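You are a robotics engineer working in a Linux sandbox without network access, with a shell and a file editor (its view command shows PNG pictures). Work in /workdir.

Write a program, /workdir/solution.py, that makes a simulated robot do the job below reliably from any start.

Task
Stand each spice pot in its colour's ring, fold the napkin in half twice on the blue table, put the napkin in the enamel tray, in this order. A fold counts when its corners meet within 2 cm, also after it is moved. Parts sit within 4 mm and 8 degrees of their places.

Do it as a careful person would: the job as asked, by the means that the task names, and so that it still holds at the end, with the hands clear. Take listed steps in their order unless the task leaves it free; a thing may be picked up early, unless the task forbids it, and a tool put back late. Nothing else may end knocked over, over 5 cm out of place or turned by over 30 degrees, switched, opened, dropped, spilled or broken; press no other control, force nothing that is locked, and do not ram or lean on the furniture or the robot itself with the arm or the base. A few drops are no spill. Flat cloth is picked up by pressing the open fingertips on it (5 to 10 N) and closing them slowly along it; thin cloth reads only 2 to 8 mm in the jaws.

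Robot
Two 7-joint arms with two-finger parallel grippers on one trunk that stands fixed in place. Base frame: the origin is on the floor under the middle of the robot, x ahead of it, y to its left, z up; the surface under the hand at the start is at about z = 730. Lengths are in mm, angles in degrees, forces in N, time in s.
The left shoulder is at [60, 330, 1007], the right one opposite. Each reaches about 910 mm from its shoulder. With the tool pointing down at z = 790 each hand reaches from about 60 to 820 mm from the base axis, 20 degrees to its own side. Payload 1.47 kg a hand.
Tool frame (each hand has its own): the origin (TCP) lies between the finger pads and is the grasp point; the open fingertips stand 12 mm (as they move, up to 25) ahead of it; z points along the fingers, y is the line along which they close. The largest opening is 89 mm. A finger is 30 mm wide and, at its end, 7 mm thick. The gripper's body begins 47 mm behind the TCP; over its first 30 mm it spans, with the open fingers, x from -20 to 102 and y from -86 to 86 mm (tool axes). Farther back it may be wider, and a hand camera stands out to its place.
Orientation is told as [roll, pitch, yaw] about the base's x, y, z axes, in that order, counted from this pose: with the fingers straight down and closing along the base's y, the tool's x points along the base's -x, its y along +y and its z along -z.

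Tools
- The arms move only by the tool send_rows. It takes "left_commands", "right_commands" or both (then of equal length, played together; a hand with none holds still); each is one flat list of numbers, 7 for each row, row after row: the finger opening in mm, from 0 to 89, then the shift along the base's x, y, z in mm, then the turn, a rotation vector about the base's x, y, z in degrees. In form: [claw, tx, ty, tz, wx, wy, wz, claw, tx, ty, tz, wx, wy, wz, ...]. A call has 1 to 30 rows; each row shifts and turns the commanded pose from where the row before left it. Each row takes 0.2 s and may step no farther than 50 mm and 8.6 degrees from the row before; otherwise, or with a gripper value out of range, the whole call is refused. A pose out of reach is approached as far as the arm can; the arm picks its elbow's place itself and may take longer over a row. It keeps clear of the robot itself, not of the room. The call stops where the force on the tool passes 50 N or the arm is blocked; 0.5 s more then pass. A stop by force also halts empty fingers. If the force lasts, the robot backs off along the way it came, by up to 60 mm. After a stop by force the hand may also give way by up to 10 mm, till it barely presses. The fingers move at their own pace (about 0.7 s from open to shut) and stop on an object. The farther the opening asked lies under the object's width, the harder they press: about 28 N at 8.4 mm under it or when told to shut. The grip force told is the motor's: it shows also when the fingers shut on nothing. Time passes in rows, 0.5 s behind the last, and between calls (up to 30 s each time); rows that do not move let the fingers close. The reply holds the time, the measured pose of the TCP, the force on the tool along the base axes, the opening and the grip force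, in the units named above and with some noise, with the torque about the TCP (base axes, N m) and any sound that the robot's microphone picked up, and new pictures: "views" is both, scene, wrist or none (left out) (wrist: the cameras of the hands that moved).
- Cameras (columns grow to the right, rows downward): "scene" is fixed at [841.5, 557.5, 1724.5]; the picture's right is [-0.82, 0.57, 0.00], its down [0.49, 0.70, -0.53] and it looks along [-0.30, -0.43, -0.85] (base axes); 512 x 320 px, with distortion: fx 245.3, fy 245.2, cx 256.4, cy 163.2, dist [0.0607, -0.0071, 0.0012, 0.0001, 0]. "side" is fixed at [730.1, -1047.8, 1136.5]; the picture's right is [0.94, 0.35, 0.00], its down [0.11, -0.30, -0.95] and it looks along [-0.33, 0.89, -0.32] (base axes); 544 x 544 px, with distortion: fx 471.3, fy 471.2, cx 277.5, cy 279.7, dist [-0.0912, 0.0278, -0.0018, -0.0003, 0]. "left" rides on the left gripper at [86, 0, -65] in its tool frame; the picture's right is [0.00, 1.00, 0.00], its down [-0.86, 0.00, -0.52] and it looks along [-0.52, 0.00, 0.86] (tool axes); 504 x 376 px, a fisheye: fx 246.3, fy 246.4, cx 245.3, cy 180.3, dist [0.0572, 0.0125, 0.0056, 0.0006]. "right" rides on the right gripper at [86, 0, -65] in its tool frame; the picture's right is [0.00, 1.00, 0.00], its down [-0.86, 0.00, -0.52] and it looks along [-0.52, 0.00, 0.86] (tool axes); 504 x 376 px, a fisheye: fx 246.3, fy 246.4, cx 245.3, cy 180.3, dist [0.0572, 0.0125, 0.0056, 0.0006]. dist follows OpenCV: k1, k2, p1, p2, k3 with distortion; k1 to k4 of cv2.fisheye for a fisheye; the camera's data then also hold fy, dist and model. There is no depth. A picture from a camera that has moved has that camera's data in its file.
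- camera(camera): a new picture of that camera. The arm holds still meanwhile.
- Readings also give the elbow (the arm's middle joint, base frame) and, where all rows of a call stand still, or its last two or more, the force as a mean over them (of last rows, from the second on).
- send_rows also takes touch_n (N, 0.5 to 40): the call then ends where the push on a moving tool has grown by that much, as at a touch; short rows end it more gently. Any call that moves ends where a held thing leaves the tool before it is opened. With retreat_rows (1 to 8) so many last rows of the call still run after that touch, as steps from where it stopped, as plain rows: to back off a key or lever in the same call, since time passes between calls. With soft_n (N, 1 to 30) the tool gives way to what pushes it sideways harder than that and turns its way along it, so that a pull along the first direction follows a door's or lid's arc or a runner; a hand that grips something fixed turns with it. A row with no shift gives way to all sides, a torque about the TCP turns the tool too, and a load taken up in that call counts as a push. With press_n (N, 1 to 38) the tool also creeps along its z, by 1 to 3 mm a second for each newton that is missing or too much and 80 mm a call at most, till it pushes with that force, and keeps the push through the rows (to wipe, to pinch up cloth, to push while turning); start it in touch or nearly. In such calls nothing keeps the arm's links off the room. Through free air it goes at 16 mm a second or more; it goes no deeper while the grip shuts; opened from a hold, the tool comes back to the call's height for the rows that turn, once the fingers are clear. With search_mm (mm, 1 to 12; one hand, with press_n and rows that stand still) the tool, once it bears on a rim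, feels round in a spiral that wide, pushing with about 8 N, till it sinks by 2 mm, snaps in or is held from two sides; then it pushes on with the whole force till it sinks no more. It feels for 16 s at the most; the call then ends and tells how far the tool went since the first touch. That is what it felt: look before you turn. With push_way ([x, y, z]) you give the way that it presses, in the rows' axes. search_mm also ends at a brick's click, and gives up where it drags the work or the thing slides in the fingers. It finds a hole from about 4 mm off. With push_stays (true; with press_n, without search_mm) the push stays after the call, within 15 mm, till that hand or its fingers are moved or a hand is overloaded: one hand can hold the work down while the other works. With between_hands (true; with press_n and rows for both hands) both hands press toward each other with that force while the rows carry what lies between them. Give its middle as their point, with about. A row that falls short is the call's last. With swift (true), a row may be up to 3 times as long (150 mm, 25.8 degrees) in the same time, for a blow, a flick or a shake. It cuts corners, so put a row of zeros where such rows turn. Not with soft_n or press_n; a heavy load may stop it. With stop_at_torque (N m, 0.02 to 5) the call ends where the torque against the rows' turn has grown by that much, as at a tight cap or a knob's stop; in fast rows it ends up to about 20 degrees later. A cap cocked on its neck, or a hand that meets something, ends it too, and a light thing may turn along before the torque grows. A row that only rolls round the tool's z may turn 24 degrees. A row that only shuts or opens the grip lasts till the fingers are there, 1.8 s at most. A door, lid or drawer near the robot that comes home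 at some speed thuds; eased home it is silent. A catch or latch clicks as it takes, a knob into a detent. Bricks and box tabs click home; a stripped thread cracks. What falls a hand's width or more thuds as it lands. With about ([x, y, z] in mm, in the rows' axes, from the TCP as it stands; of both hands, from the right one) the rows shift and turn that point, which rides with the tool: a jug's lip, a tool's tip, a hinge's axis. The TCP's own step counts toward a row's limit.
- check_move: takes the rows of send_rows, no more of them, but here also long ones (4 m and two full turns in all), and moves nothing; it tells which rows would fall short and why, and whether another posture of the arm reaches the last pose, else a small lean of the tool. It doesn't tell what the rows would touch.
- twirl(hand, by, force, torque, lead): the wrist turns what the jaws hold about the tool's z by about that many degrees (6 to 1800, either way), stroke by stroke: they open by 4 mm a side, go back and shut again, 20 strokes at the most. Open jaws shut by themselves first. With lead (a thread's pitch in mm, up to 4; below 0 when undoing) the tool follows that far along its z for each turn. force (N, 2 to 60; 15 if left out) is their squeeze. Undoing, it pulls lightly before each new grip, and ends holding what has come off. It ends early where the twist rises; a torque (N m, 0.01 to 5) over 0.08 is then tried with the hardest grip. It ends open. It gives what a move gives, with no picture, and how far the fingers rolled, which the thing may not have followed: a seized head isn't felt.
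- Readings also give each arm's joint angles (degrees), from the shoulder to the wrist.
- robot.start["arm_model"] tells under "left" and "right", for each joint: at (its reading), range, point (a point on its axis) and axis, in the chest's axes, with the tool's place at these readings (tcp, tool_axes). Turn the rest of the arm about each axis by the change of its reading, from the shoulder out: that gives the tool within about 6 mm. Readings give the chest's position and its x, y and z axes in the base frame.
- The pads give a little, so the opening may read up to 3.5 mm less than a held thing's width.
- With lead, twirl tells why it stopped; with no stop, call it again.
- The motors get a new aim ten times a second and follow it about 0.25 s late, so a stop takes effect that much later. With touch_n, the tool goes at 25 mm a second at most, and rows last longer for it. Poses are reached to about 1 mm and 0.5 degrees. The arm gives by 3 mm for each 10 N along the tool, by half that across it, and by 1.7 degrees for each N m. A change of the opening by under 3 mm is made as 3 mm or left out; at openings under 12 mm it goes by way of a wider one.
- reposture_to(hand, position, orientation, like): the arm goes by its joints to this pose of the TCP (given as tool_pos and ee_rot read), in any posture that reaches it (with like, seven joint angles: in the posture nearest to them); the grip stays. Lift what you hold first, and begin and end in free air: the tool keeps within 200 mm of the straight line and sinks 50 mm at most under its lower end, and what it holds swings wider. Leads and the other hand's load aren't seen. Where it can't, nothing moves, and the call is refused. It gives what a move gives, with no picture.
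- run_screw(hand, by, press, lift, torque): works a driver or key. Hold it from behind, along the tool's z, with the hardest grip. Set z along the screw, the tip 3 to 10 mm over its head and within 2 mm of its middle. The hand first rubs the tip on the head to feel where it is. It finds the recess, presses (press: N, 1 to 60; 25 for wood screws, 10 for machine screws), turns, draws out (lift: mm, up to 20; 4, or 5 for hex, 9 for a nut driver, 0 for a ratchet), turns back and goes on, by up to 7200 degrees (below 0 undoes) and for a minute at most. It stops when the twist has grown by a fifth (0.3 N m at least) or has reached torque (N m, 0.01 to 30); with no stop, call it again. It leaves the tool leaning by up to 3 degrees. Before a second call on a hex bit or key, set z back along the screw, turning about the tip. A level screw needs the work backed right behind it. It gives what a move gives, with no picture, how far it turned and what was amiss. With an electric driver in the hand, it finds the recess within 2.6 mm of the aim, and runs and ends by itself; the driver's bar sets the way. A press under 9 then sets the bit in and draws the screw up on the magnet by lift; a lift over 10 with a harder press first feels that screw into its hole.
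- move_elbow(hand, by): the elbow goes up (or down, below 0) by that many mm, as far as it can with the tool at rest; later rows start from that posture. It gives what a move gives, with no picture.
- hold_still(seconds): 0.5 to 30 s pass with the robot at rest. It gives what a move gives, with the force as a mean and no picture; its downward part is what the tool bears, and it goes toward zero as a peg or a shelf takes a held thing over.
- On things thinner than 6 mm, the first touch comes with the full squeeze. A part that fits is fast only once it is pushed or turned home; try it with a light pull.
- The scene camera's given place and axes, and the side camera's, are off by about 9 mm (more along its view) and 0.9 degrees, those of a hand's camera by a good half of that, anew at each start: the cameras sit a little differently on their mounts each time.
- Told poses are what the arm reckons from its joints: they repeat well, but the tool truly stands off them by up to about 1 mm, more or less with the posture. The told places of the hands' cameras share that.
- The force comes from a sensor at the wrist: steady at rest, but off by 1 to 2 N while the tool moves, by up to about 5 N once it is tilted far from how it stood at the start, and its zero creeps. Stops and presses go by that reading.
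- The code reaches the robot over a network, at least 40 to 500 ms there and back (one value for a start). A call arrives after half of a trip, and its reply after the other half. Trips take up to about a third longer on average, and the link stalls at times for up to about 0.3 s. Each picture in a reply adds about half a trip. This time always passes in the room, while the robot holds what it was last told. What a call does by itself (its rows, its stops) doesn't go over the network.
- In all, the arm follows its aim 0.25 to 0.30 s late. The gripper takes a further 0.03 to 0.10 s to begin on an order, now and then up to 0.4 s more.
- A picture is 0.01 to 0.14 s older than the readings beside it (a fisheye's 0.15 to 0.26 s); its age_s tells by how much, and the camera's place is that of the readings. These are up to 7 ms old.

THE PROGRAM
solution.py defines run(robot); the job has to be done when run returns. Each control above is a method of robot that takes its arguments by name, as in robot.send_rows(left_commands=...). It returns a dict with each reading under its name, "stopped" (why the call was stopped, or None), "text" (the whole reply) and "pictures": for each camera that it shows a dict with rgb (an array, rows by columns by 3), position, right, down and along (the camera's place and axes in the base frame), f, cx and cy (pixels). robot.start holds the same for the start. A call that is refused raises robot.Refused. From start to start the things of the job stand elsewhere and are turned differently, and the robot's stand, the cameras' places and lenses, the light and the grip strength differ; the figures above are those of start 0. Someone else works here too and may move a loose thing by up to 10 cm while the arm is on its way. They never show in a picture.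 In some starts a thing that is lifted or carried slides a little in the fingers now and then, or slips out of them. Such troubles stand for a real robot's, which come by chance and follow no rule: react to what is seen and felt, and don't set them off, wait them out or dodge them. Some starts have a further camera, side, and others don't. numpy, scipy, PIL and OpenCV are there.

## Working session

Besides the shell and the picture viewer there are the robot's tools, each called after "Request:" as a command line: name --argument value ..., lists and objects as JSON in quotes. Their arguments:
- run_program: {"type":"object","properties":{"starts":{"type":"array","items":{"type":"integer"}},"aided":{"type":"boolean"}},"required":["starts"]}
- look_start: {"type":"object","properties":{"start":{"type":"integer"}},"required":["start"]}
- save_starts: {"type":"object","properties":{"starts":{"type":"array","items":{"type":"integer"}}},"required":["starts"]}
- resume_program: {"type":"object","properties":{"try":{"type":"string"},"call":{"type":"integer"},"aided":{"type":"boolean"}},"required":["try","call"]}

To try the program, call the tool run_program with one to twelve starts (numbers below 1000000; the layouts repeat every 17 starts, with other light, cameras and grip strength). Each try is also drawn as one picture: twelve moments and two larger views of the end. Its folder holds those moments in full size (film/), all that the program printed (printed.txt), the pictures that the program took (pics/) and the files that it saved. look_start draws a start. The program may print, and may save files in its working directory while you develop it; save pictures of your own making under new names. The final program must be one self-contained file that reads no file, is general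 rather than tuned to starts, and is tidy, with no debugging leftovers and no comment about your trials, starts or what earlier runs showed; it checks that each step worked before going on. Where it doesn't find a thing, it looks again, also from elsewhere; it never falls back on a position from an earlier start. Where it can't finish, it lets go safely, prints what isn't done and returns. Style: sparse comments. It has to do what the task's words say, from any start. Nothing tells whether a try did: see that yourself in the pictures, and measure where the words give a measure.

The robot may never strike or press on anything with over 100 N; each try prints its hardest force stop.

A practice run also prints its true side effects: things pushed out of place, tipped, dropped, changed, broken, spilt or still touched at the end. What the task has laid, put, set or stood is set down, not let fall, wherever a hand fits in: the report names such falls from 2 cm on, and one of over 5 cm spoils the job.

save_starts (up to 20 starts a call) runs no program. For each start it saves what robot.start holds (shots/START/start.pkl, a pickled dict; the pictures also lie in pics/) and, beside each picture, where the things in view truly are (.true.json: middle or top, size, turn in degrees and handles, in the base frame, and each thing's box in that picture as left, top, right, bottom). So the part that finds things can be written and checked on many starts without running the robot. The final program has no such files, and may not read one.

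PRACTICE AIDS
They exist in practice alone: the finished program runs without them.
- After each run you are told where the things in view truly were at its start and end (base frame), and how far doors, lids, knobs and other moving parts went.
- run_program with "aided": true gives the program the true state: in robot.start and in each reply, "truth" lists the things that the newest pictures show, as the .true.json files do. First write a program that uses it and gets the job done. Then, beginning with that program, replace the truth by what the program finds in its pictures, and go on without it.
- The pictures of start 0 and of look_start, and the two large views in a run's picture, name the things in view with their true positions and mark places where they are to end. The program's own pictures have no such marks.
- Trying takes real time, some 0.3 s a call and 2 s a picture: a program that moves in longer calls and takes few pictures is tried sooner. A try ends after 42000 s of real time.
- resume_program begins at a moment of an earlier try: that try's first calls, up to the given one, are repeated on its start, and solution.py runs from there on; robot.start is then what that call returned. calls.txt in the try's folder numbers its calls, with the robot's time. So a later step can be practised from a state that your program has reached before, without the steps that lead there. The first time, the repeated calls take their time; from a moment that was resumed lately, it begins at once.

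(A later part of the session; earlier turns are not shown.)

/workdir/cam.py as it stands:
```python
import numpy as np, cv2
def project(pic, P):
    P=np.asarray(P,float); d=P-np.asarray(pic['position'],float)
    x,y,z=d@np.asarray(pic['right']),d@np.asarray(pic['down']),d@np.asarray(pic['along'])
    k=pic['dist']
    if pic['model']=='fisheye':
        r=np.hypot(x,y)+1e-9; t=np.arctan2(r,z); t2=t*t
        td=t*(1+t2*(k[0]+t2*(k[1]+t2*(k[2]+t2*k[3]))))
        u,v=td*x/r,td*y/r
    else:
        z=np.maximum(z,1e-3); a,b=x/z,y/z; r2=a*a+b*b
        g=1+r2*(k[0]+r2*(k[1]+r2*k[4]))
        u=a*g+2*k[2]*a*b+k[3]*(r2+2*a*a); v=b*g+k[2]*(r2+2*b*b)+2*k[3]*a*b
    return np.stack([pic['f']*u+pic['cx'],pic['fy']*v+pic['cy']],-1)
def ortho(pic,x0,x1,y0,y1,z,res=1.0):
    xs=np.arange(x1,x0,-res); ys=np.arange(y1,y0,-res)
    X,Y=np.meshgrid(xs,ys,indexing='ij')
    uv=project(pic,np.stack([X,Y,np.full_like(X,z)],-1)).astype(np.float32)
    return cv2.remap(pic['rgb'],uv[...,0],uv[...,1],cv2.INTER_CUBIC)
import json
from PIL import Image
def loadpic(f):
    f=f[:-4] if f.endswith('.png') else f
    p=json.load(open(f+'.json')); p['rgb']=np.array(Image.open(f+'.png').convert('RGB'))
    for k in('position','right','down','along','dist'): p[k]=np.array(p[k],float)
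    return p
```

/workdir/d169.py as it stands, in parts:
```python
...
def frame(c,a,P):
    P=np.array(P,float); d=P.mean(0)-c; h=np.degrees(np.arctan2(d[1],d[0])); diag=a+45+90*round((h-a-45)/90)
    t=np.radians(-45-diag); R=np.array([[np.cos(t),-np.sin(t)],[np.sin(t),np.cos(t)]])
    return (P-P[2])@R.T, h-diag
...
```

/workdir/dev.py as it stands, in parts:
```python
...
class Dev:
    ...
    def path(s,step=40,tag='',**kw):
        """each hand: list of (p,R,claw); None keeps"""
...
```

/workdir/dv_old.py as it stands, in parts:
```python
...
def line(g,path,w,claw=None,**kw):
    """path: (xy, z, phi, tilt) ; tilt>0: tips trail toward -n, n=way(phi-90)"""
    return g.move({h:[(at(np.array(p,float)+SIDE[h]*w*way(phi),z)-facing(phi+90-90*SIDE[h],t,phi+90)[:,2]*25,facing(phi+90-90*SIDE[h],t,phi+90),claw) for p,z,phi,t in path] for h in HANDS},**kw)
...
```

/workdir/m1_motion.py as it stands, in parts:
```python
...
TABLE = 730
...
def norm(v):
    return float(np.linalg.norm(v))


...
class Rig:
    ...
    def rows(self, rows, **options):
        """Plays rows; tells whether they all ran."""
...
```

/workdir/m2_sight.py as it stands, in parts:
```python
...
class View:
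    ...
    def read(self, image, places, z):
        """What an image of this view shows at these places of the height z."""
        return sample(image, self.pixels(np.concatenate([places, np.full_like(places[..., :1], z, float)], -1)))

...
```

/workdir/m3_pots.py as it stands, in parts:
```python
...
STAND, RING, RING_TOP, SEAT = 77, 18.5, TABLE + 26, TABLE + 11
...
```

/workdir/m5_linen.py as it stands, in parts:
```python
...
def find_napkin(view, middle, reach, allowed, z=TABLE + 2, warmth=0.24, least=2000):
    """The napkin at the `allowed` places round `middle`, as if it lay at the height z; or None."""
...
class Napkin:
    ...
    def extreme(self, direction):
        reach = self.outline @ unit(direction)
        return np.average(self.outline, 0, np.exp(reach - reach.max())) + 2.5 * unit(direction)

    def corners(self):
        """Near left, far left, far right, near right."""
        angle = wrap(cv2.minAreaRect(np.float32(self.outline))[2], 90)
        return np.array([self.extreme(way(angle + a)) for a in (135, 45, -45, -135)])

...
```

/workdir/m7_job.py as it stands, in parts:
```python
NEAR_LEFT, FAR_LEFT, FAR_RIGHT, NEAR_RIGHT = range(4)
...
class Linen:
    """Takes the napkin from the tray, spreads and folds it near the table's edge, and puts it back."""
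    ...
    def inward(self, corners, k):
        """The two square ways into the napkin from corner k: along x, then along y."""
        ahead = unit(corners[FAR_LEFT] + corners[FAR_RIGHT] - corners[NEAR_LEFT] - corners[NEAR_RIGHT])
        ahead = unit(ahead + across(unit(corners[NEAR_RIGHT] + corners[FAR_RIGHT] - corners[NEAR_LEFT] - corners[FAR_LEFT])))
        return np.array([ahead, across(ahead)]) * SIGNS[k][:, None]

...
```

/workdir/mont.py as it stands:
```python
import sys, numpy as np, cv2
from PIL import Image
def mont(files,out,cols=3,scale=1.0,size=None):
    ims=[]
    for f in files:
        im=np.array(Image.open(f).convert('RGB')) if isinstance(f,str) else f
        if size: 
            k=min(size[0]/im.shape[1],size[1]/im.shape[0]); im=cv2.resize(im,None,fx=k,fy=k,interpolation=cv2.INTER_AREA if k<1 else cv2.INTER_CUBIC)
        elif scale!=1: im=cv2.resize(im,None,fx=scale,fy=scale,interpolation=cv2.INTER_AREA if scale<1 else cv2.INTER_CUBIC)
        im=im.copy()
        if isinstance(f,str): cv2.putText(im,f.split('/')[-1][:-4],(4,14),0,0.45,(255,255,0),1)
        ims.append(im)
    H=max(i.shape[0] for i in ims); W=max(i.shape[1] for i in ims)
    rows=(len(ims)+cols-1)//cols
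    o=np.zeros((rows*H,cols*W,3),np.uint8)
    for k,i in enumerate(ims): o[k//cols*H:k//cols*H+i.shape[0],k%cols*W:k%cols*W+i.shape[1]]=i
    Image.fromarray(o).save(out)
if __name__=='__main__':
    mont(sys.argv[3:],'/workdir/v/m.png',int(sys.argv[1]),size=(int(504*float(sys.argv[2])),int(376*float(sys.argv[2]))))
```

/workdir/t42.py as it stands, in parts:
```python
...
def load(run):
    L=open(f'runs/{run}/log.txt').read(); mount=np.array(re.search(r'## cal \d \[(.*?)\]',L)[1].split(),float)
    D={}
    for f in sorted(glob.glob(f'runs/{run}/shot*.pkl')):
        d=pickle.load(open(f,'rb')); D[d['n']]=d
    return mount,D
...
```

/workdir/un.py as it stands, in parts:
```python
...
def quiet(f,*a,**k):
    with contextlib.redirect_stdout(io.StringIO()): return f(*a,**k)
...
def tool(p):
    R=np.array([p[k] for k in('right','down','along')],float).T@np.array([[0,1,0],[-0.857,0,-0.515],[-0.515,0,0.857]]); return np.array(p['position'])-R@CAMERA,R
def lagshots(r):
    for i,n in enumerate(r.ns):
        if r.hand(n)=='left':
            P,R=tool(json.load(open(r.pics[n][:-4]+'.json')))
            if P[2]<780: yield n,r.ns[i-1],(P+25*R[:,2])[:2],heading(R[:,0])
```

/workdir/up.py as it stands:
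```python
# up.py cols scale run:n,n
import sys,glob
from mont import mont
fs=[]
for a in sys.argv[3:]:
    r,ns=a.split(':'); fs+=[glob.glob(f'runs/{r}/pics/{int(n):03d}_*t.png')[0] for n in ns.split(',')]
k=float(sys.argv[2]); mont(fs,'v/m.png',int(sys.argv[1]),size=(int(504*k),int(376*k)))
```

View /workdir/v/m.png

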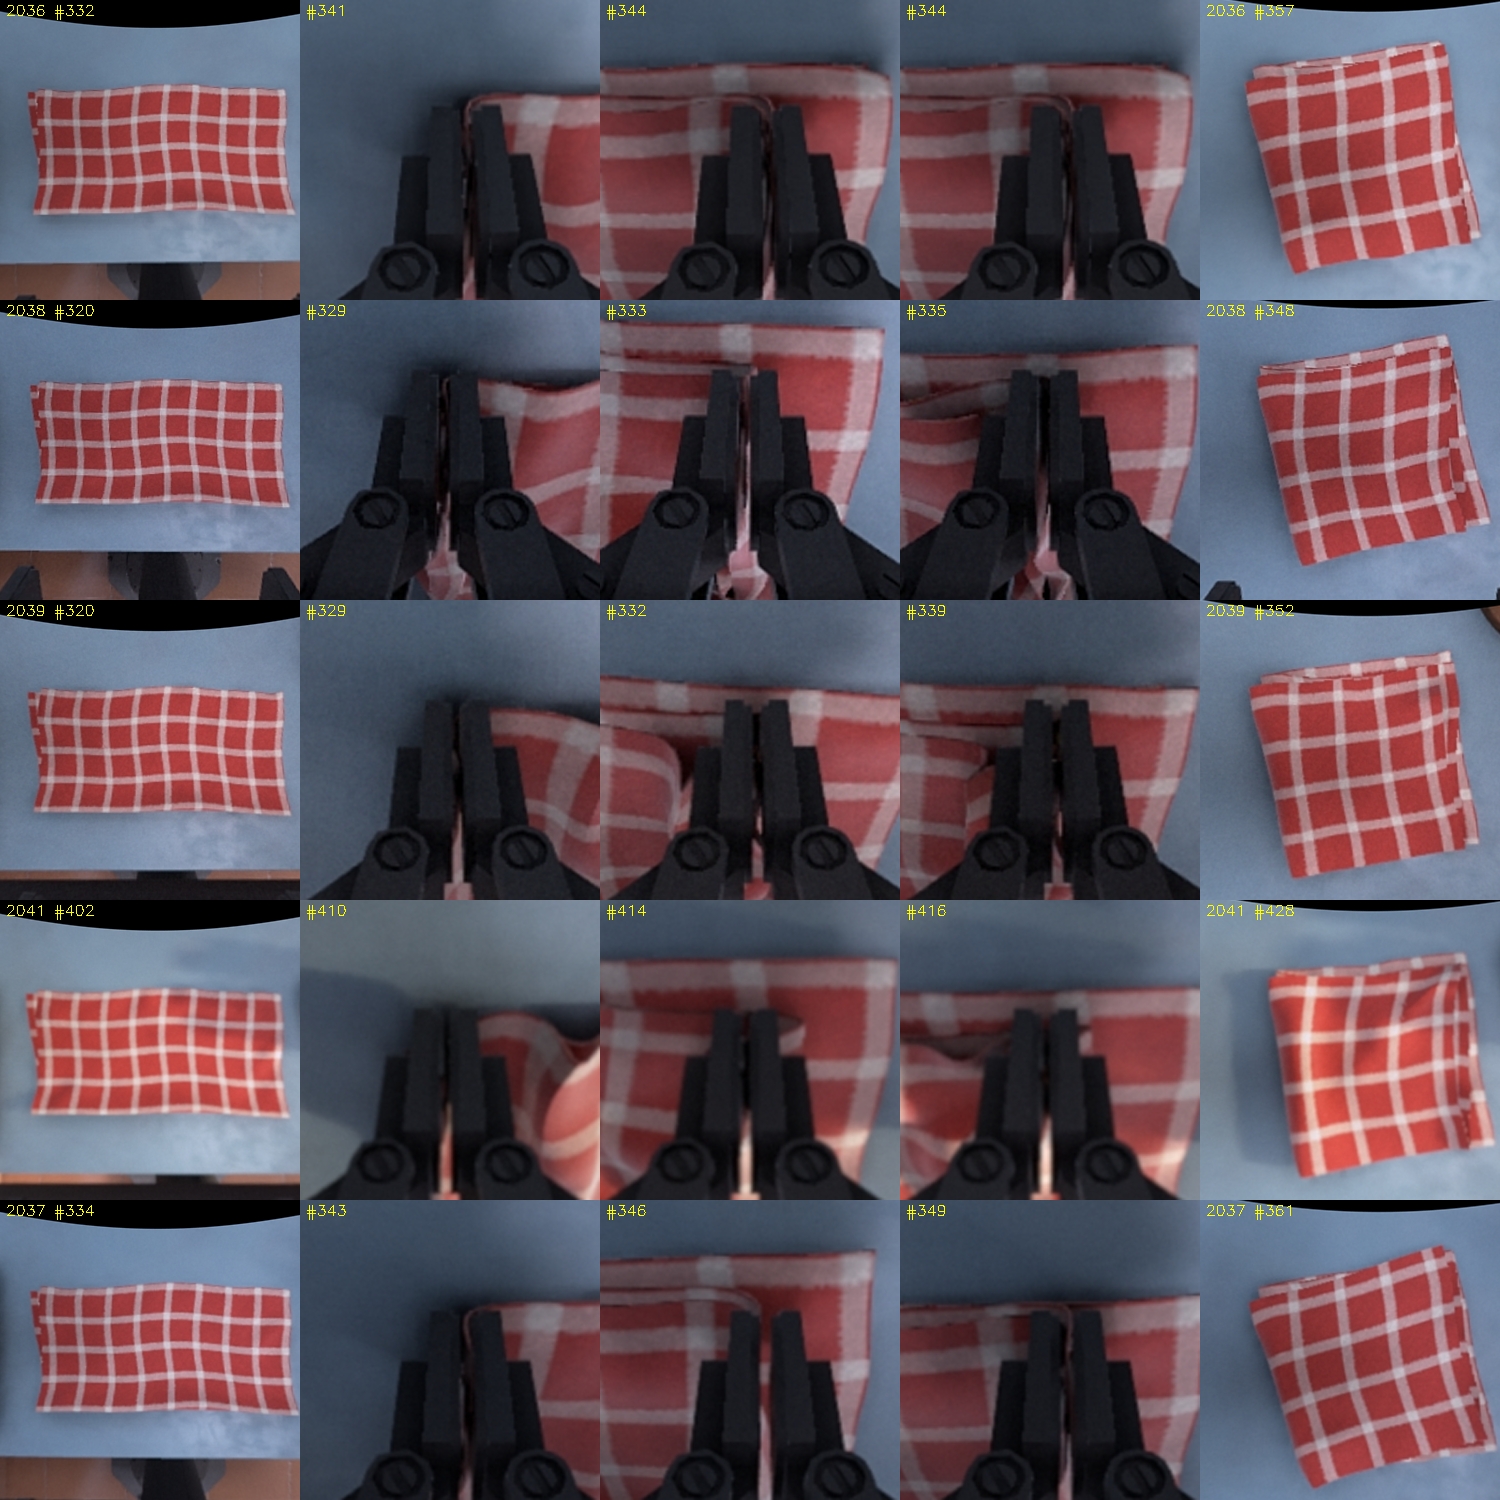

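```bash
cd /workdir && cat > t68.py <<'E'
from un import *
import d169,d170
D={f'169_start{k}':v for k,v in d169.D.items()}|{f'170_start{k}':v for k,v in d170.D.items()}
ims=[];rows=[]
for k in D:
    r=quiet(Run,k); ls=list(lagshots(r)); last=ls[-1]
    sc=[g for g in ls if g[2][1]>last[2][1]+120]; lg=[g for g in ls if g[0]>sc[-1][0]]
    L=Linen(None,None,r.M['stand'])
    ok=lambda p:(np.linalg.norm(p-L.stand,axis=-1)>STAND+8)&(p[...,1]<sc[0][2][1]+80)
    half=find_napkin(r.view(sc[0][1]),sc[0][2]-[70,130],230,ok); C=half.corners(); inward=L.inward(C,FAR_RIGHT)
    v0=r.view(sc[-1][0],3); t0=sc[-1][2]
    nb=find_napkin(v0,t0-50*inward[1],65,lambda p: ((t0 - p) @ inward[1] > 10),least=50)
    o=(t0-nb.outline)@inward.T
    m=[o[np.abs(o[:,1]-y)<2,0].max() for y in (13,20,30,45,70)]
    view=r.view(last[0],3); tip=last[2]
    below = find_napkin(view, tip - 50 * inward[1], 65, lambda p: ok(p) & ((tip - p) @ inward[1] > 10), least=50)
    corner=below.extreme(-inward.sum(0)); o=(tip-below.outline)@inward.T
    e=[o[np.abs(o[:,1]-y)<2,0].max() for y in (13,20,30)]
    Q,off=d169.frame(*D[k]); Q=Q-Q[2:].mean(0)
    zs=[tool(json.load(open(r.pics[n][:-4]+'.json')))[0][2] for n in (sc[-1][0],last[0])]
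    tc=inward@(tip-corner)
    print(k[-4:],len(sc),len(lg),'margin',np.round(m).astype(int),'edge',np.round(e).astype(int),'corner',tc.round(),'z',np.round(zs,1),'plan %.1f'%(inward[0]@(t0-C[FAR_LEFT])),'| x0 %.0f x1 %.0f'%(Q[0,0],Q[1,0]),'y0 %.0f y1 %.0f'%(Q[0,1],Q[1,1]),np.round(r.M['left'],1))
    rows.append([*m,*e,*tc,Q[0,0],Q[1,0]])
    for n,t,v in((sc[-1][0],t0,v0),(last[0],tip,view)):
        g=np.stack(np.meshgrid(np.arange(-45,30,0.5),np.arange(45,-80,-0.5),indexing='ij'),-1)
        im=np.uint8(np.clip(v.read(v.image,t+g@inward,TABLE+2)*1.4,0,255)).copy(); cv2.drawMarker(im,(90,90),(0,255,0),0,8); cv2.line(im,(0,60),(250,60),(0,255,0),1); cv2.putText(im,f'{k[-4:]} {Q[0,0]:.0f} {Q[1,0]:.0f}',(5,15),0,0.5,(255,255,0),1); ims.append(im)
mont(ims,'v/m.png',6)
R=np.array(rows); np.save('rows.npy',R); y=R[:,-2:].mean(1); print('sd',y.std())
for name,X in {'tipx':R[:,[8]],'edge13':R[:,[5]],'tipx-m13':R[:,[8]]-R[:,[0]],'tipx-m20':R[:,[8]]-R[:,[1]],'e13-m13':R[:,[5]]-R[:,[0]],'e20-m20':R[:,[6]]-R[:,[1]],'tipx,m13':R[:,[8,0]],'e13,m13':R[:,[5,0]],'e,m,t':R[:,[5,0,8]],'e,m13,m45':R[:,[5,0,3]]}.items():
    A=np.c_[np.ones(len(y)),X]; c=np.linalg.lstsq(A,y,rcond=None)[0]; print(name,c.round(2),(y-A@c).std().round(1))
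E
python3 t68.py
```

```text
2024 1 4 margin [14 12 11 11 14] edge [12 13 13] corner [12. 38.] z [764.  764.6] plan 12.2 | x0 6 x1 3 y0 3 y1 -1 [-0.4 -4.  -0.4 -0.1 -0.5  0.7]
2025 1 2 margin [19 18 16 16 18] edge [15 15 14] corner [ 9. 60.] z [762. 764.] plan 12.2 | x0 -0 x1 -5 y0 -0 y1 -4 [-1.4 -3.6 -0.5 -1.   0.1  0. ]
2027 1 1 margin [11 10  7 -3  8] edge [15 15 15] corner [14. 48.] z [759.6 764.8] plan 11.7 | x0 5 x1 -1 y0 -2 y1 -7 [  3.6   2.6 -11.5  -0.4  -0.    0. ]
2028 1 1 margin [12 11 12 12 13] edge [14 15 16] corner [16. 38.] z [759.  765.2] plan 12.3 | x0 7 x1 -2 y0 -2 y1 -6 [ 1.2 -0.9 -1.3 -0.3  0.1 -0.3]
2029 1 2 margin [6 7 8 6 7] edge [5 6 7] corner [ 7. 62.] z [758.3 767.7] plan 12.4 | x0 16 x1 5 y0 18 y1 4 [ 4.1 -0.4 -7.2 -0.3  0.2  0.8]
2030 1 1 margin [14 13 11 10 16] edge [9 8 8] corner [ 7. 50.] z [759.1 769.3] plan 12.3 | x0 15 x1 6 y0 7 y1 -2 [ 0.9 -4.9 -6.3  0.3  0.4  0.2]
2031 1 1 margin [ 8  8 -2  4  9] edge [19 20 21] corner [16. 49.] z [759.4 766.3] plan 11.7 | x0 3 x1 1 y0 -9 y1 -4 [ 0.7  1.  -3.5 -0.7 -0.3  0.3]
2032 1 1 margin [ 6  6  4 -4  2] edge [13 14 16] corner [15. 45.] z [758.4 765.2] plan 12.3 | x0 0 x1 -6 y0 -9 y1 -8 [ 2.6 -4.5  6.  -0.2  0.1  0.2]
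2033 1 1 margin [ 5  4  3  5 11] edge [10 10 10] corner [10. 45.] z [761.9 770.1] plan 13.3 | x0 16 x1 7 y0 10 y1 -4 [ 2.3  7.   5.2 -0.2  0.1  0.3]
2034 1 2 margin [10  9  8  8 11] edge [11 12 14] corner [15. 40.] z [760.3 760.5] plan 12.3 | x0 7 x1 3 y0 8 y1 -0 [ 3.   0.1  1.4  0.6 -0.2 -0.2]
2035 1 1 margin [13 12 12 12 13] edge [ 9  9 11] corner [11. 49.] z [758.6 769.2] plan 12.8 | x0 13 x1 8 y0 9 y1 1 [-0.5 -2.3  3.  -0.4  0.7  0.3]
2036 1 1 margin [12 12 12 12 14] edge [20 20 19] corner [18. 34.] z [760.4 764.7] plan 13.1 | x0 -15 x1 -23 y0 -5 y1 -8 [-3.7  1.9 -1.1  0.5  0.3  0.5]
2037 1 2 margin [14 14 15 15 17] edge [15 17 18] corner [19. 37.] z [759.5 761.1] plan 12.8 | x0 10 x1 3 y0 6 y1 -1 [-5.8 -3.5 -2.3 -0.4  0.2 -0.3]
2038 1 2 margin [6 6 5 6 9] edge [15 17 19] corner [19. 42.] z [759.1 761.9] plan 12.6 | x0 -9 x1 -16 y0 1 y1 -7 [ 1.7  8.7 -9.1 -0.5  0.  -0.3]
2039 1 4 margin [ 7  7  6 -1  4] edge [12 12 14] corner [14. 44.] z [759.7 765.5] plan 12.2 | x0 -10 x1 -21 y0 15 y1 2 [ -1.9  -0.9 -10.4  -0.5   0.6   0. ]
2040 1 2 margin [11 10 10 10 13] edge [13 15 17] corner [18. 45.] z [763.8 764.8] plan 12.7 | x0 4 x1 -2 y0 0 y1 2 [ 4.4  0.4 -2.8 -0.1 -0.1 -0.6]
2041 1 2 margin [ 7  8  5 -1  7] edge [14 16 17] corner [16. 50.] z [759.8 763.7] plan 12.2 | x0 -9 x1 -14 y0 12 y1 -2 [ 1.  -1.5 -7.8 -0.1  0.4 -0. ]
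2042 1 2 margin [9 9 6 3 4] edge [11 11 12] corner [12. 49.] z [758.3 764.4] plan 11.1 | x0 7 x1 3 y0 6 y1 -0 [ 7.6  6.5 -0.3 -0.3 -1.  -0.2]
2043 1 3 margin [ 2  0 -5  2  6] edge [16 17 17] corner [16. 40.] z [759.3 765.3] plan 11.8 | x0 -2 x1 -13 y0 -3 y1 -6 [-3.7  4.8  4.1  0.1 -0.  -0.1]
2044 1 2 margin [11 10  7  9 12] edge [18 18 18] corner [17. 55.] z [759.9 765.9] plan 11.7 | x0 3 x1 -7 y0 0 y1 -5 [  0.1  -2.8 -12.6   0.2  -0.1   0.1]
2045 1 2 margin [ 6  4  1 -1  5] edge [15 16 16] corner [16. 41.] z [758.7 765.5] plan 12.6 | x0 8 x1 -4 y0 6 y1 -5 [ 7.9 -3.1  0.3 -0.2 -0.7  0.2]
2046 1 2 margin [11  9  8  9 11] edge [14 15 17] corner [16. 43.] z [760.3 765. ] plan 12.3 | x0 -6 x1 -8 y0 6 y1 2 [ 1.5 -1.1 -2.3  0.3  0.1  0.3]
2047 1 1 margin [13 14 13 13 14] edge [20 20 20] corner [19. 46.] z [759.3 768.6] plan 12.1 | x0 8 x1 -2 y0 4 y1 -6 [ 2.4  4.1 -7.1 -0.1  0.   0.1]
sd 8.44336176876134
tipx [18.2 -1.3] 7.2
edge13 [16.4 -1.2] 7.3
tipx-m13 [ 3.2 -0.7] 7.4
tipx-m20 [ 3.5 -0.7] 7.5
e13-m13 [ 3.4 -0.9] 7.1
e20-m20 [ 4.2 -0.8] 7.2
tipx,m13 [14.3 -1.2  0.3] 7.1
e13,m13 [11.3 -1.3  0.6] 6.9
e,m,t [14.2 -0.9  0.5 -0.5] 6.8
e,m13,m45 [12.6 -1.3  0.3  0.3] 6.8
```

View /workdir/v/m.png

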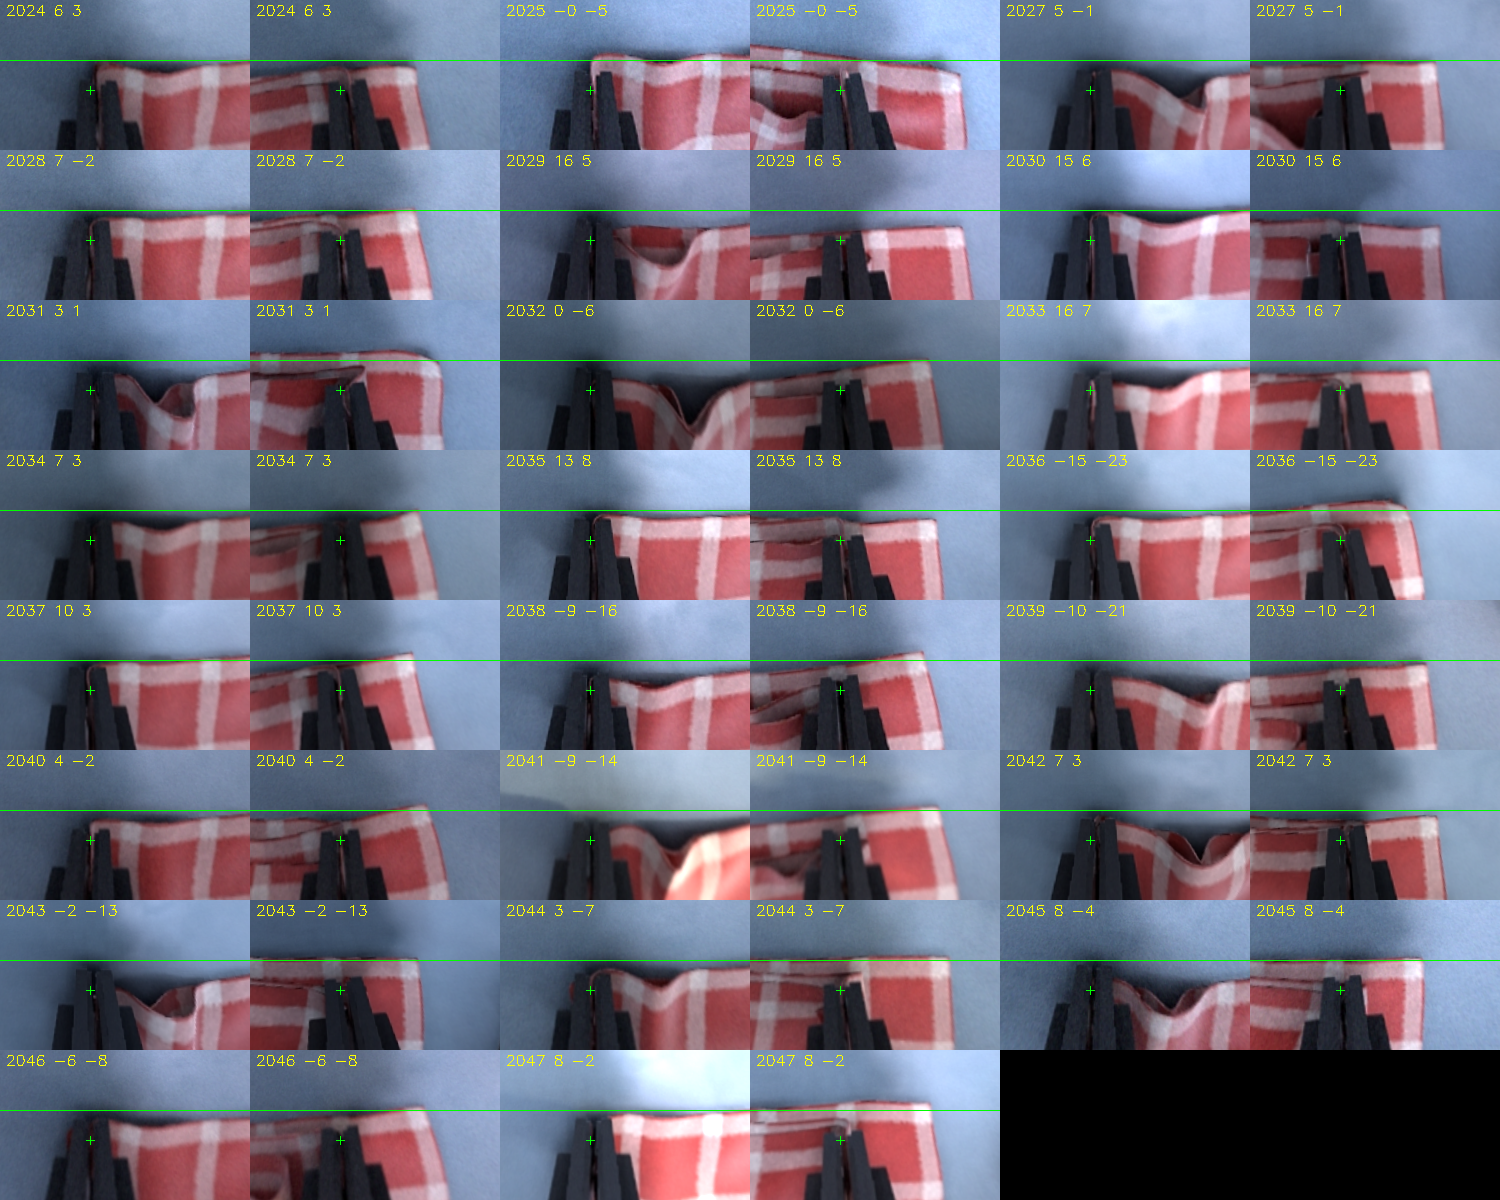

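```bash
cd /workdir && cat m4_spices.py
```

```text
GRIP = POT_HEIGHT - 10
SURVEY = [(430, -250), (700, -250), (700, -580), (400, -580), (430, 50), (700, 50)]


def footprint(spot, angle):
    """Where the fingers come down round a pot."""
    return spot + np.array([[x, y] for x in (-15, 0, 15) for y in (-36, -25, 25, 36)]) @ [way(angle), way(angle + 90)]


class Spices:
    """The right hand stands the pots in their rings."""

    def __init__(self, rig, eyes):
        self.rig, self.eyes = rig, eyes
        self.stand, self.colours, self.filled, self.spots = None, None, set(), {}

    def sight_stand(self):
        for spot in SURVEY:
            view = self.eyes.look("right", at(spot, TABLE), 360)
            found = view and empty_stand(view)
            if found:
                self.stand, self.colours = found
                return
        raise Trouble("the spice stand was not found")

    def views_of_stand(self, hand, looks):
        views = filter(None, (self.eyes.look(hand, at(self.stand, RING_TOP), *look) for look in looks))
        return [(view, found[0]) for view in views if (found := empty_stand(view))]

    def calibrate(self):
        """Finds the stand, and from several views of it how the cameras truly sit on the hands."""
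        rig, eyes = self.rig, self.eyes
        for _ in range(3):
            rig.rest("left")
            self.sight_stand()
            seen = self.views_of_stand("right", [(300, -50, 28), (190, -125, 17), (190, -35, 17), (190, 55, 17),
                                                 (210, 135, 17), (300, 40, 5)])
            if len(seen) < 3:
                continue
            eyes.mount["right"], self.stand, misfit = calibrate(*zip(*seen))
            print("   ## cal", len(seen), eyes.mount["right"], self.stand, misfit)
            rig.rest("right")
            seen = self.views_of_stand("left", [(330, 0, 5), (260, 0, 25), (330, -70, 19), (330, 70, 19)])
            if misfit < 0.8 and seen:
                eyes.mount["left"], _, misfit = calibrate(*zip(*seen), fixed=self.stand)
                print("   ## cal", len(seen), eyes.mount["left"], misfit)
                if misfit < 1.5:
                    return rig.rest("left")
        raise Trouble("the cameras could not be checked against the spice stand")

    def track_stand(self, view, colour=None):
        """Notes the stand's pose; tells whether the view shows it."""
        pose = view and find_stand(view, self.colours, self.filled)
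        if pose is not None:
            weights = [(c not in self.filled) * (1 + (c == colour)) for c in self.colours]
            self.stand = settle_stand(view, pose, np.array(weights))
        print("   ## stand", self.stand, pose)
        return pose is not None

    def seek_stand(self):
        need(any(self.track_stand(self.eyes.look("right", at(spot, TABLE), 330)) for spot in [self.stand, *SURVEY]),
             "the spice stand was not found again")

    def ring(self, colour):
        return rings_at(self.stand)[self.colours.index(colour)]

    def loose(self, spot):
        return norm(spot - self.stand[:2]) > STAND + 8 and self.eyes.room(spot, small=90) > 0

    def survey(self):
        """Views of the whole of the right hand's part of the table."""
        views = list(filter(None, (self.eyes.look("right", at(spot, TABLE), 360) for spot in SURVEY)))
        for view in views:
            self.eyes.chart(view)
        return views

    def approach(self, colour, blocked):
        """The heading and lean of the hand that leave its fingers most room round this pot."""
        spot, out = self.spots[colour], self.rig.bearing("right", self.spots[colour])
        choices = []
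        for angle in out + np.arange(-90, 91, 15):
            room = min(self.room(footprint(spot, angle), colour), 18) - 30 * any(abs(wrap(angle - a, 180)) < 35 for a in blocked)
            choices += [(abs(angle - out) / 30 + lean / 3 - room, angle, lean) for lean in (0, 10, 20, 30, 40)]
        for _, angle, lean in sorted(choices):
            if self.rig.flies("right", at(spot, TABLE + GRIP), facing(angle, lean)):
                return angle, lean
        raise Trouble(f"the {colour} pot is out of reach")

    def others(self, colour):
        spots = {**self.spots, **{c: self.ring(c) for c in self.filled}}
        return {c: spot for c, spot in spots.items() if c != colour}

    def clearance(self, places, colour):
        """How far these places are from the other pots."""
        return min([np.linalg.norm(places - spot, axis=-1).min() - POT_RADIUS for spot in self.others(colour).values()], default=100)

    def room(self, places, colour):
        """How far these places are from the other pots and from all large things."""
        return min(self.eyes.room(places, small=70).min(), self.clearance(places, colour))

    def holds(self):
        return 25 < self.rig.gap("right") < 33

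    def let_go(self, opening=40):
        self.rig.grip(["right"], opening)
        self.rig.rise(["right"], HIGH)
        self.rig.grip(["right"], OPEN)

    def descend(self, place):
        """The open hand feels its way down; tells whether it got there or nearly."""
        rig = self.rig
        return rig.go("right", place, touch_n=4) or (rig.place("right")[2] < place[2] + 8 and rig.go("right", rig.place("right") + 2 * UP))

    def grasp(self):
        self.rig.grip(["right"], 20)
        return self.holds()

    def lift(self, colour):
        self.filled.discard(colour)
        need(self.rig.rise(["right"], HIGH) and self.holds(), f"the {colour} pot slipped from the fingers")
        self.spots.pop(colour, None)

    def take(self, colour):
        """Picks the upright pot up; gives the hand's lean."""
        rig, blocked = self.rig, []
        for leeway in (5.5, 7.5, 8.5, 8.5):
            angle, lean = self.approach(colour, blocked)
            guess, axes = self.spots[colour], facing(angle, lean)
            need(rig.fly("right", at(guess - 30 * way(angle), TABLE + 130), axes), f"the hand could not get over the {colour} pot")
            view = self.eyes.view("right")
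            score, centre = find_pot(view, colour, self.loose)
            print("   ## pot", colour, round(score, 2), centre, round(find_pot(view, colour, self.loose, lying=True)[0], 2), angle, lean)
            need(score > max(0.45, find_pot(view, colour, self.loose, lying=True)[0]), f"the {colour} pot does not stand there")
            self.spots[colour] = spot = settle_pot(view, centre, UP)[:2]
            if norm(spot - guess) > 12:
                continue
            rig.move({"right": [(at(spot, TABLE + z), axes, 48) for z in (115, 90)]})
            if self.descend(at(spot, TABLE + GRIP)):
                score, centre = match_pot(self.eyes.view("right"), colour, at(spot, TABLE + POT_HEIGHT / 2), UP, 10)
                print("   ## between", round(score, 2), round(norm(centre[:2] - spot), 1))
                if score > 0.12 and norm(centre[:2] - spot) < leeway and self.grasp():
                    self.lift(colour)
                    return lean
            blocked.append(angle)
            self.let_go(48)
        raise Trouble(f"the {colour} pot could not be picked up")

    def carry(self, place, angle, lean):
        """Takes the held pot over `place`, the wrist turning through its middle."""
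        rig, here = self.rig, self.rig.place("right")
        middle = (here[:2] + place[:2]) / 2
        twists = [wrap(a - rig.bearing("right", p)) for a, p in ((heading(rig.axes("right")[:, 0]), here), (angle, place))]
        moved = rig.move({"right": [(at(middle, HIGH), facing(rig.bearing("right", middle) + np.mean(twists), lean)),
                                    (at(place, HIGH), facing(angle, lean))]}, step=30)
        need(moved and self.holds(), "a pot was lost on its way")

    def lower(self, place):
        """Lowers the held pot till it bears; tells how far above `place` the hand then is."""
        rig = self.rig
        rig.go("right", place + 80 * UP, step=25)
        rig.go("right", place - 7 * UP, touch_n=3)
        need(self.holds(), "a pot slipped from the fingers")
        return rig.place("right")[2] - place[2]

    def missing(self, colours):
        """Those of these pots that no view shows in their rings."""
        for twist in (0, -70, 70):
            if colours and twist < 0:
                self.seek_stand()
            if view := colours and self.eyes.look("right", at(self.stand, RING_TOP), 230, twist):
                colours = {colour for colour in colours if not capped(view, colour, self.ring(colour))}
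        return colours

    def put(self, colour, lean):
        rig = self.rig
        for _ in range(4):
            ring, out = self.ring(colour), rig.bearing("right", self.stand)
            angle = out + wrap(heading(ring - self.stand[:2]) + 90 - out, 180) * (colour != self.colours[0])
            self.carry(ring - (55 - lean) * way(angle), angle, lean)
            if not self.track_stand(self.eyes.view("right"), colour):
                self.seek_stand()
            elif norm(self.ring(colour) - ring) < 10:
                early = self.lower(at(self.ring(colour), SEAT + GRIP))
                print("   ## depth", early)
                if early > 4:
                    self.wiggle()
                    print("   ## wiggled", rig.place("right")[2] - SEAT - GRIP)
                if early > -5:
                    self.let_go()
                    return need(capped(self.eyes.view("right"), colour, self.ring(colour)), f"the {colour} pot does not show in its ring")
                rig.rise(["right"], HIGH)
        raise Trouble(f"the {colour} pot did not go into its ring")

    def wiggle(self):
        """The pot bears early: on the rim, or on the floor because it has slid in the fingers. This seats it either way."""
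        loop = np.vstack([[0, 0], 1.8 * circle(8), [1.8, 0], [0, 0]])
        rows = [[20, *step, 0, 0, 0, 0] for step in np.diff(loop, axis=0)]
        self.rig.rows({"right": rows + [[20, *STILL]] * 8}, press_n=6, push_way=[0, 0, -1])

    def hints(self, colour):
        """Places where a strayed pot may be, the likeliest first."""
        if colour in self.spots:
            yield self.spots.pop(colour)
        fits, tried = [find_pot(view, colour, self.loose, lying) for view in self.survey() for lying in (False, True)], []
        for score, centre in sorted(fits, key=lambda fit: -fit[0]):
            if score > 0.3 and all(norm(centre[:2] - spot) > 60 for spot in tried):
                tried.append(centre[:2])
                yield centre[:2]
        self.seek_stand()
        yield self.stand[:2]

    def locate(self, colour):
        """The middle and axis of a pot that may lie anyhow."""
        best = (0,)
        for hint in self.hints(colour):
            views = list(filter(None, (self.eyes.look("right", at(hint, TABLE + 20), 220, twist, 26) for twist in (-70, 70))))
            spots = [s for view in views[:1] for s in pot_spots(view, colour, TABLE + 35) if norm(s - hint) < 110]
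            best = max([best, *(fit_pot(views, colour, spot, self.stand[:2]) for spot in spots[:4])], key=lambda fit: fit[0])
            print("   ## located", colour, best, len(views))
            if best[0] > 0.6:
                break
        need(best[0] > 0.45, f"the {colour} pot was not found")
        return best[1:]

    def elbow_room(self, spot, angle, colour):
        """The room for standing up a pot that lies here along `angle`; none where the wrist could not do it."""
        out = spot - self.rig.arm["right"].shoulder[:2]
        if not 340 < norm(out) < 580 or abs(wrap(angle - heading(out) - 90, 180)) > 22:
            return 0
        return min(self.room(spot + np.arange(-100, 101, 25)[:, None] * way(angle), colour), 100)

    def bench(self, colour):
        """A free place and heading for a pot to lie."""
        shoulder = self.rig.arm["right"].shoulder[:2]
        choices = [(shoulder + radius * way(out), out + 90 + twist) for radius in (470, 420, 520, 380, 550)
                   for out in range(-40, 76, 5) for twist in (0, -12, 12)]
        return max(choices, key=lambda choice: self.elbow_room(*choice, colour))

    def shift(self, colour, centre, axis):
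        """Takes a pot as it lies and sets it down at a free place: upright if it nearly is, else flat. Tells whether it could."""
        rig, rise = self.rig, np.degrees(np.arcsin(axis[2]))
        hold = centre + axis * 18 * axis[2]
        choices = sorted((abs(roll) + lean, sign, lean, roll) for sign in (1, -1) for lean in (0, 10, 20, 30, 40)
                         for roll in (0, 10, -10, 20, -20))
        for _, sign, lean, roll in choices:
            axes, last = turn(roll * axis) @ facing(heading(sign * axis), lean), lean + sign * (90 * (rise > 50) - rise)
            place = hold - axes[:, 2] * (13 + abs(roll) / 3 + lean / 6) * norm(axis[:2])
            if -12 < last < 55 and rig.flies("right", place, axes):
                break
        else:
            raise Trouble(f"the {colour} pot lies out of reach")
        need(rig.fly("right", place + 85 * UP, axes), f"the hand could not get over the {colour} pot")
        opening = 39 if colour in self.filled else 44
        rig.go("right", place + 60 * UP, opening=opening)
        if not (self.descend(place) and self.grasp()):
            self.let_go(70 if rig.place("right")[2] < TABLE + 58 else opening)  # opening wide rolls a lying neighbour away
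            return False
        offset = (centre - rig.place("right")) @ axes
        self.lift(colour)
        spot, angle = self.bench(colour)
        twist = wrap(heading(sign * axis) - rig.bearing("right", centre))
        angle = rig.bearing("right", spot) if rise > 50 else angle - 180 * (twist < 0)
        place = at(spot, TABLE + (POT_HEIGHT / 2 if rise > 50 else POT_RADIUS)) - facing(angle, last) @ offset
        self.carry(place, angle, last)
        self.lower(place)
        self.let_go()
        self.spots[colour] = spot
        return True

    def make_way(self, colour):
        """Takes away one of the pots that hem a strayed one in."""
        for distance, other, spot in sorted((norm(s - self.spots[colour]), c, s) for c, s in self.others(colour).items()):
            angle = max(range(0, 180, 10), key=lambda a: self.clearance(footprint(spot, a), other))
            centre = at(spot, (SEAT if other in self.filled else TABLE) + POT_HEIGHT / 2)
            if distance < 62 and self.shift(other, centre, -facing(angle, 0.1)[:, 2]):
                return
        raise Trouble(f"the fingers did not get round the {colour} pot")

    def stand_up(self, colour, centre, axis):
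        """Takes a lying pot by its cap end and rolls it upright."""
        rig, ends = self.rig, []
        for end in (at(unit(axis[:2]), 0), -at(unit(axis[:2]), 0)):
            need(rig.fly("right", at(centre + 45 * end, TABLE + 85), facing(heading(end))), f"the hand could not get over the {colour} pot")
            view = self.eyes.view("right")
            score, seen = match_pot(view, colour, at(centre, TABLE + POT_RADIUS), end, 10)
            need(score > 0.3, f"the {colour} pot has rolled away")
            seen = settle_pot(view, seen, end)
            ends.append((holes(view, seen, end), heading(end), seen))
        print("   ## ends", ends)
        _, angle, _ = max(ends)
        hold = (ends[0][2] + ends[1][2])[:2] / 2 + 16 * way(angle)

        def pose(z, lean, opening=None):
            return at(hold, TABLE + z) - 17.5 * facing(angle, lean)[:, 2], facing(angle, lean), opening

        need(rig.fly("right", *pose(75, -20)[:2]) and rig.move({"right": [pose(55, -20, 46)]}), f"the hand could not get over the {colour} pot")
        rig.move({"right": [pose(POT_RADIUS, -20)]}, touch_n=4)
        rig.grip(["right"], 20)
        rolled = self.holds() and rig.move({"right": [pose(40, -20), pose(58, 10), pose(60, 40), pose(58, 70)]}, step=12)
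        rig.move({"right": [(rig.place("right") - (21 if rolled else 3) * UP,)]}, touch_n=3)
        rig.grip(["right"], 50)
        rig.move({"right": [(rig.place("right") + 50 * UP,), (at(hold, HIGH), facing(angle, 30)), (at(hold, HIGH), facing(angle), OPEN)]}, step=25)
        self.spots[colour] = hold

    def recover(self, colour):
        """Finds a strayed pot and leaves it upright on the table; tells whether it stands in its ring after all."""
        if colour not in self.spots and not self.missing({colour}):
            return True
        for _ in range(9):
            centre, axis = self.locate(colour)
            self.spots[colour], height = centre[:2], centre[2] - TABLE
            if axis[2] > 0.93 and norm(centre[:2] - self.ring(colour)) < 6 and height < 47:
                return True
            if axis[2] > 0.93 and self.loose(centre[:2]) and height < 35:
                return False
            if axis[2] < 0.25 and height < 22 and self.elbow_room(centre[:2], heading(axis), colour) > 55:
                self.stand_up(colour, centre, axis)
            elif not self.shift(colour, centre, axis):
                self.make_way(colour)
        raise Trouble(f"the {colour} pot could not be stood up")

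    def unload(self, colour):
        """Leaves the hand empty and high."""
        if self.holds():
            self.rig.rise(["right"], HIGH)
            self.rig.go("right", at(self.bench(colour)[0], HIGH), step=30)
            self.rig.go("right", at(self.rig.place("right"), TABLE + 20), touch_n=3)
        self.let_go(max(self.rig.claw["right"], 40))

    def fill(self):
        tries = dict.fromkeys([self.colours[0], *COLOURS], 0)
        while todo := [c for c in tries if c not in self.filled and tries[c] < 6]:
            colour = min(todo, key=lambda c: max(tries[c], 2))
            print("   ## ---", colour)
            tries[colour] += 1
            try:
                if not ((tries[colour] > 1 or colour not in self.spots) and self.recover(colour)):
                    self.put(colour, self.take(colour))
                self.filled.add(colour)
                self.spots.pop(colour, None)
            except Trouble as trouble:
                print("Trouble:", trouble)
                self.unload(colour)

    def stand_pots(self):
        views = self.survey()
        for colour in COLOURS:
            score, centre = max((find_pot(view, colour, self.loose) for view in views), key=lambda fit: fit[0])
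            if score > 0.3:
                self.spots[colour] = centre[:2]
        self.fill()
        self.check()

    def check(self):
        self.rig.rest("left")
        for rounds_left in (2, 1, 0):
            gone = self.missing(set(self.filled))
            self.filled -= gone
            if not (gone and rounds_left):
                break
            self.fill()
        need(len(self.filled) == len(COLOURS), "pots not in their rings: " + ", ".join(c for c in COLOURS if c not in self.filled))
```

```bash
cd /workdir && python3 - <<'E'
import glob,os
r='170_start2042'
ns=sorted(int(os.path.basename(f).split('_')[0]) for f in glob.glob(f'runs/{r}/pics/*t.png') if '/000_' not in f)
cs=[l.split()[:2] for l in open(f'runs/{r}/calls.txt') if 'camera' in l]
print([(n,round(float(c[1]))) for n,c in zip(ns,cs) if 85<float(c[1])<720])
E
cat spy.py cloth_driver.py
```

```text
[(72, 87), (76, 90), (80, 95), (88, 103), (90, 105), (93, 107), (95, 111), (98, 113), (100, 116), (102, 118), (105, 120), (107, 122), (109, 124), (113, 130), (117, 135), (145, 174), (149, 180), (168, 210), (172, 215), (177, 223), (181, 229), (196, 251), (200, 256), (205, 261), (208, 265), (212, 270), (219, 280), (222, 284), (228, 290), (233, 296), (247, 315), (251, 320), (265, 339), (269, 343), (275, 349), (279, 352), (282, 356), (287, 363), (293, 372), (296, 377), (299, 382), (304, 389), (310, 399), (313, 403), (317, 407), (321, 414), (327, 424), (331, 427), (334, 430), (341, 440), (343, 441), (345, 443), (347, 447), (350, 449), (352, 452), (354, 454), (356, 456), (358, 459), (360, 461), (363, 468), (367, 473), (385, 505), (389, 510), (393, 517), (397, 523), (411, 545), (415, 550), (419, 556), (423, 560), (427, 566), (433, 576), (436, 581), (439, 585), (444, 591), (451, 606), (454, 610), (458, 615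), (472, 635), (476, 640), (490, 660), (494, 665), (506, 683), (510, 688), (512, 690), (514, 692), (516, 694), (518, 696), (520, 698), (530, 714)]
import sys,time,glob,json,numpy as np
src=''.join(open(f).read()+'\n\n' for f in sorted(glob.glob('/workdir/m[0-9]_*.py')))
exec(compile(src,'lib','exec'))
np.set_printoptions(precision=1,suppress=True,linewidth=200)
class Spy:
    def __init__(s,robot,path='log.txt'):
        s.r=robot; s.start=robot.start; s.Refused=robot.Refused; s.T={}; s.take(robot.start); sys.stdout=open(path,'w',buffering=1); s.n=0; s.t0=time.time(); s.k=0; s.watch=False; s.joints=False
    def take(s,r):
        for t in r.get('truth',[]): s.T[t['name']]=t
    def __getattr__(s,name):
        f=getattr(s.r,name)
        def call(**kw):
            t=time.time(); s.n+=1
            if s.watch and name=='send_rows': kw['views']='scene'
            try: r=f(**kw)
            except s.Refused as e: print(s.n,name,'REFUSED',str(e)[:200]); raise
            s.take(r)
            if r.get('pictures') and s.T and kw.get('views')!='scene':
                s.k+=1; import pickle; pickle.dump({'pics':r['pictures'],'truth':dict(s.T),'n':s.n},open(f'shot{s.k:03d}.pkl','wb'))
            if 'left_tool_pos' in r:
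                hs=[h for h in('left','right') if h+'_commands' in kw or kw.get('hand')==h]
                o=' '.join(f'{k}={v}' for k,v in kw.items() if k in('press_n','touch_n','search_mm'))
                print(s.n,name[:4],o,f"{time.time()-t:.0f}s t{r['t']:.0f}",(r['stopped'] or '')[:60],*[f"|{h[0]} {np.round(r[h+'_tool_pos']).astype(int)} y{r[h+'_ee_rot'][2]:.0f} F{np.round(r[h+'_contact_force']).astype(int)} gap{r[h+'_finger_gap']} g{r[h+'_gripper_force']:.0f}"+(f" T{np.round(np.array(r[h+'_wrist_torque'])*1000).astype(int)}" if name=='send_rows' else '')+(f" q{np.round(r[h+'_joint angles']).astype(int)} e{r[h+'_elbow'][1]:.0f}" if name!='send_rows' or s.joints else '') for h in hs])
                for l in r['text'].split('\n'):
                    if not l.startswith(('stopped in','t:','left_','right_','chest','left joints','right joints')): print('     >',l[:200])
                if s.watch and name=='send_rows': print('      W',np.array(s.T['napkin']['own_corners']).astype(int).tolist())
            else: print(s.n,name,kw)
            return r
        return call
    def nap(s,tag=''):
        t=s.T['napkin']; C=np.array(t['own_corners']); D=np.linalg.norm(C[:,None]-C,axis=2)
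        print('   NAP',tag,f'#{s.n}',C.astype(int).tolist(),t['lies_open'],t['top_z'],'d',[int(D[a,b]) for a,b in((0,1),(1,2),(2,3),(3,0),(0,2),(1,3))]); return C
    def offs(s,pairs,tag=''):
        C=np.array(s.T['napkin']['own_corners']); print('   ## offs',tag,f'#{s.n}',[(C[a]-C[b]).round().astype(int).tolist() for a,b in pairs],'max',round(np.linalg.norm(C[:,None]-C,axis=2).max()))
def variant(vs):
    k=int(open('/workdir/q.txt').read()); open('/workdir/q.txt','w').write(str(k+1)); v=vs[k%len(vs)]; print('   ## variant',v); return v
def shot(g,c,z=1060):
    g.rest('right'); g.rise(['left']); g.grip(['left'],88); a=0 if c[0]<480 else 130
    if not g.swing('left',at(np.array(c)+way(a)*150,z),facing(a)): print('   ## look failed')
    return g.robot.camera(camera='left')['pictures']['left']
def ttray(S):
    t=S.T['linen tray']; return Tray(t['top'][:2],t['yaw']-360*(t['yaw']>90))
import sys,os,traceback; sys.path.insert(0,'/workdir')
import spy
from spy import *
def watch(S,force):
    P=[(0,3),(1,3),(2,3)]
    def after(name,pairs):
        f=getattr(Linen,name)
        def g(*a,**k):
            try: return f(*a,**k)
            finally: S.offs(pairs,name) if pairs else S.nap()
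        setattr(Linen,name,g)
    after('see_napkin',None); after('spread',[(1,0),(2,3)]); after('square_up',[(1,0),(2,3)]); after('see_half',[(1,0),(2,3)]); after('quartered',P); after('return_tray',P)
    q=Linen.quartered
    def qq(s,n,k):
        r=q(s,n,k)
        if k in force: force.remove(k); return False
        return r
    Linen.quartered=qq
def run(robot):
    S=Spy(robot); n=int(os.getcwd().split('start')[-1]); watch(S,{5:[FAR_RIGHT],6:[NEAR_RIGHT]}.get(n//100,[]))
    if n<1000: Spices.stand_pots=Spices.check=lambda s:None
    try: spy.run(S)
    except Exception: print('   ## Error',traceback.format_exc())
```

```bash
cd /workdir && python3 up.py 4 0.75 170_start2042:109,113,117,145,168,177,196,205,212,219,228,247,265,275,282,293,296,299,310,313
```

```text
(no output)
```

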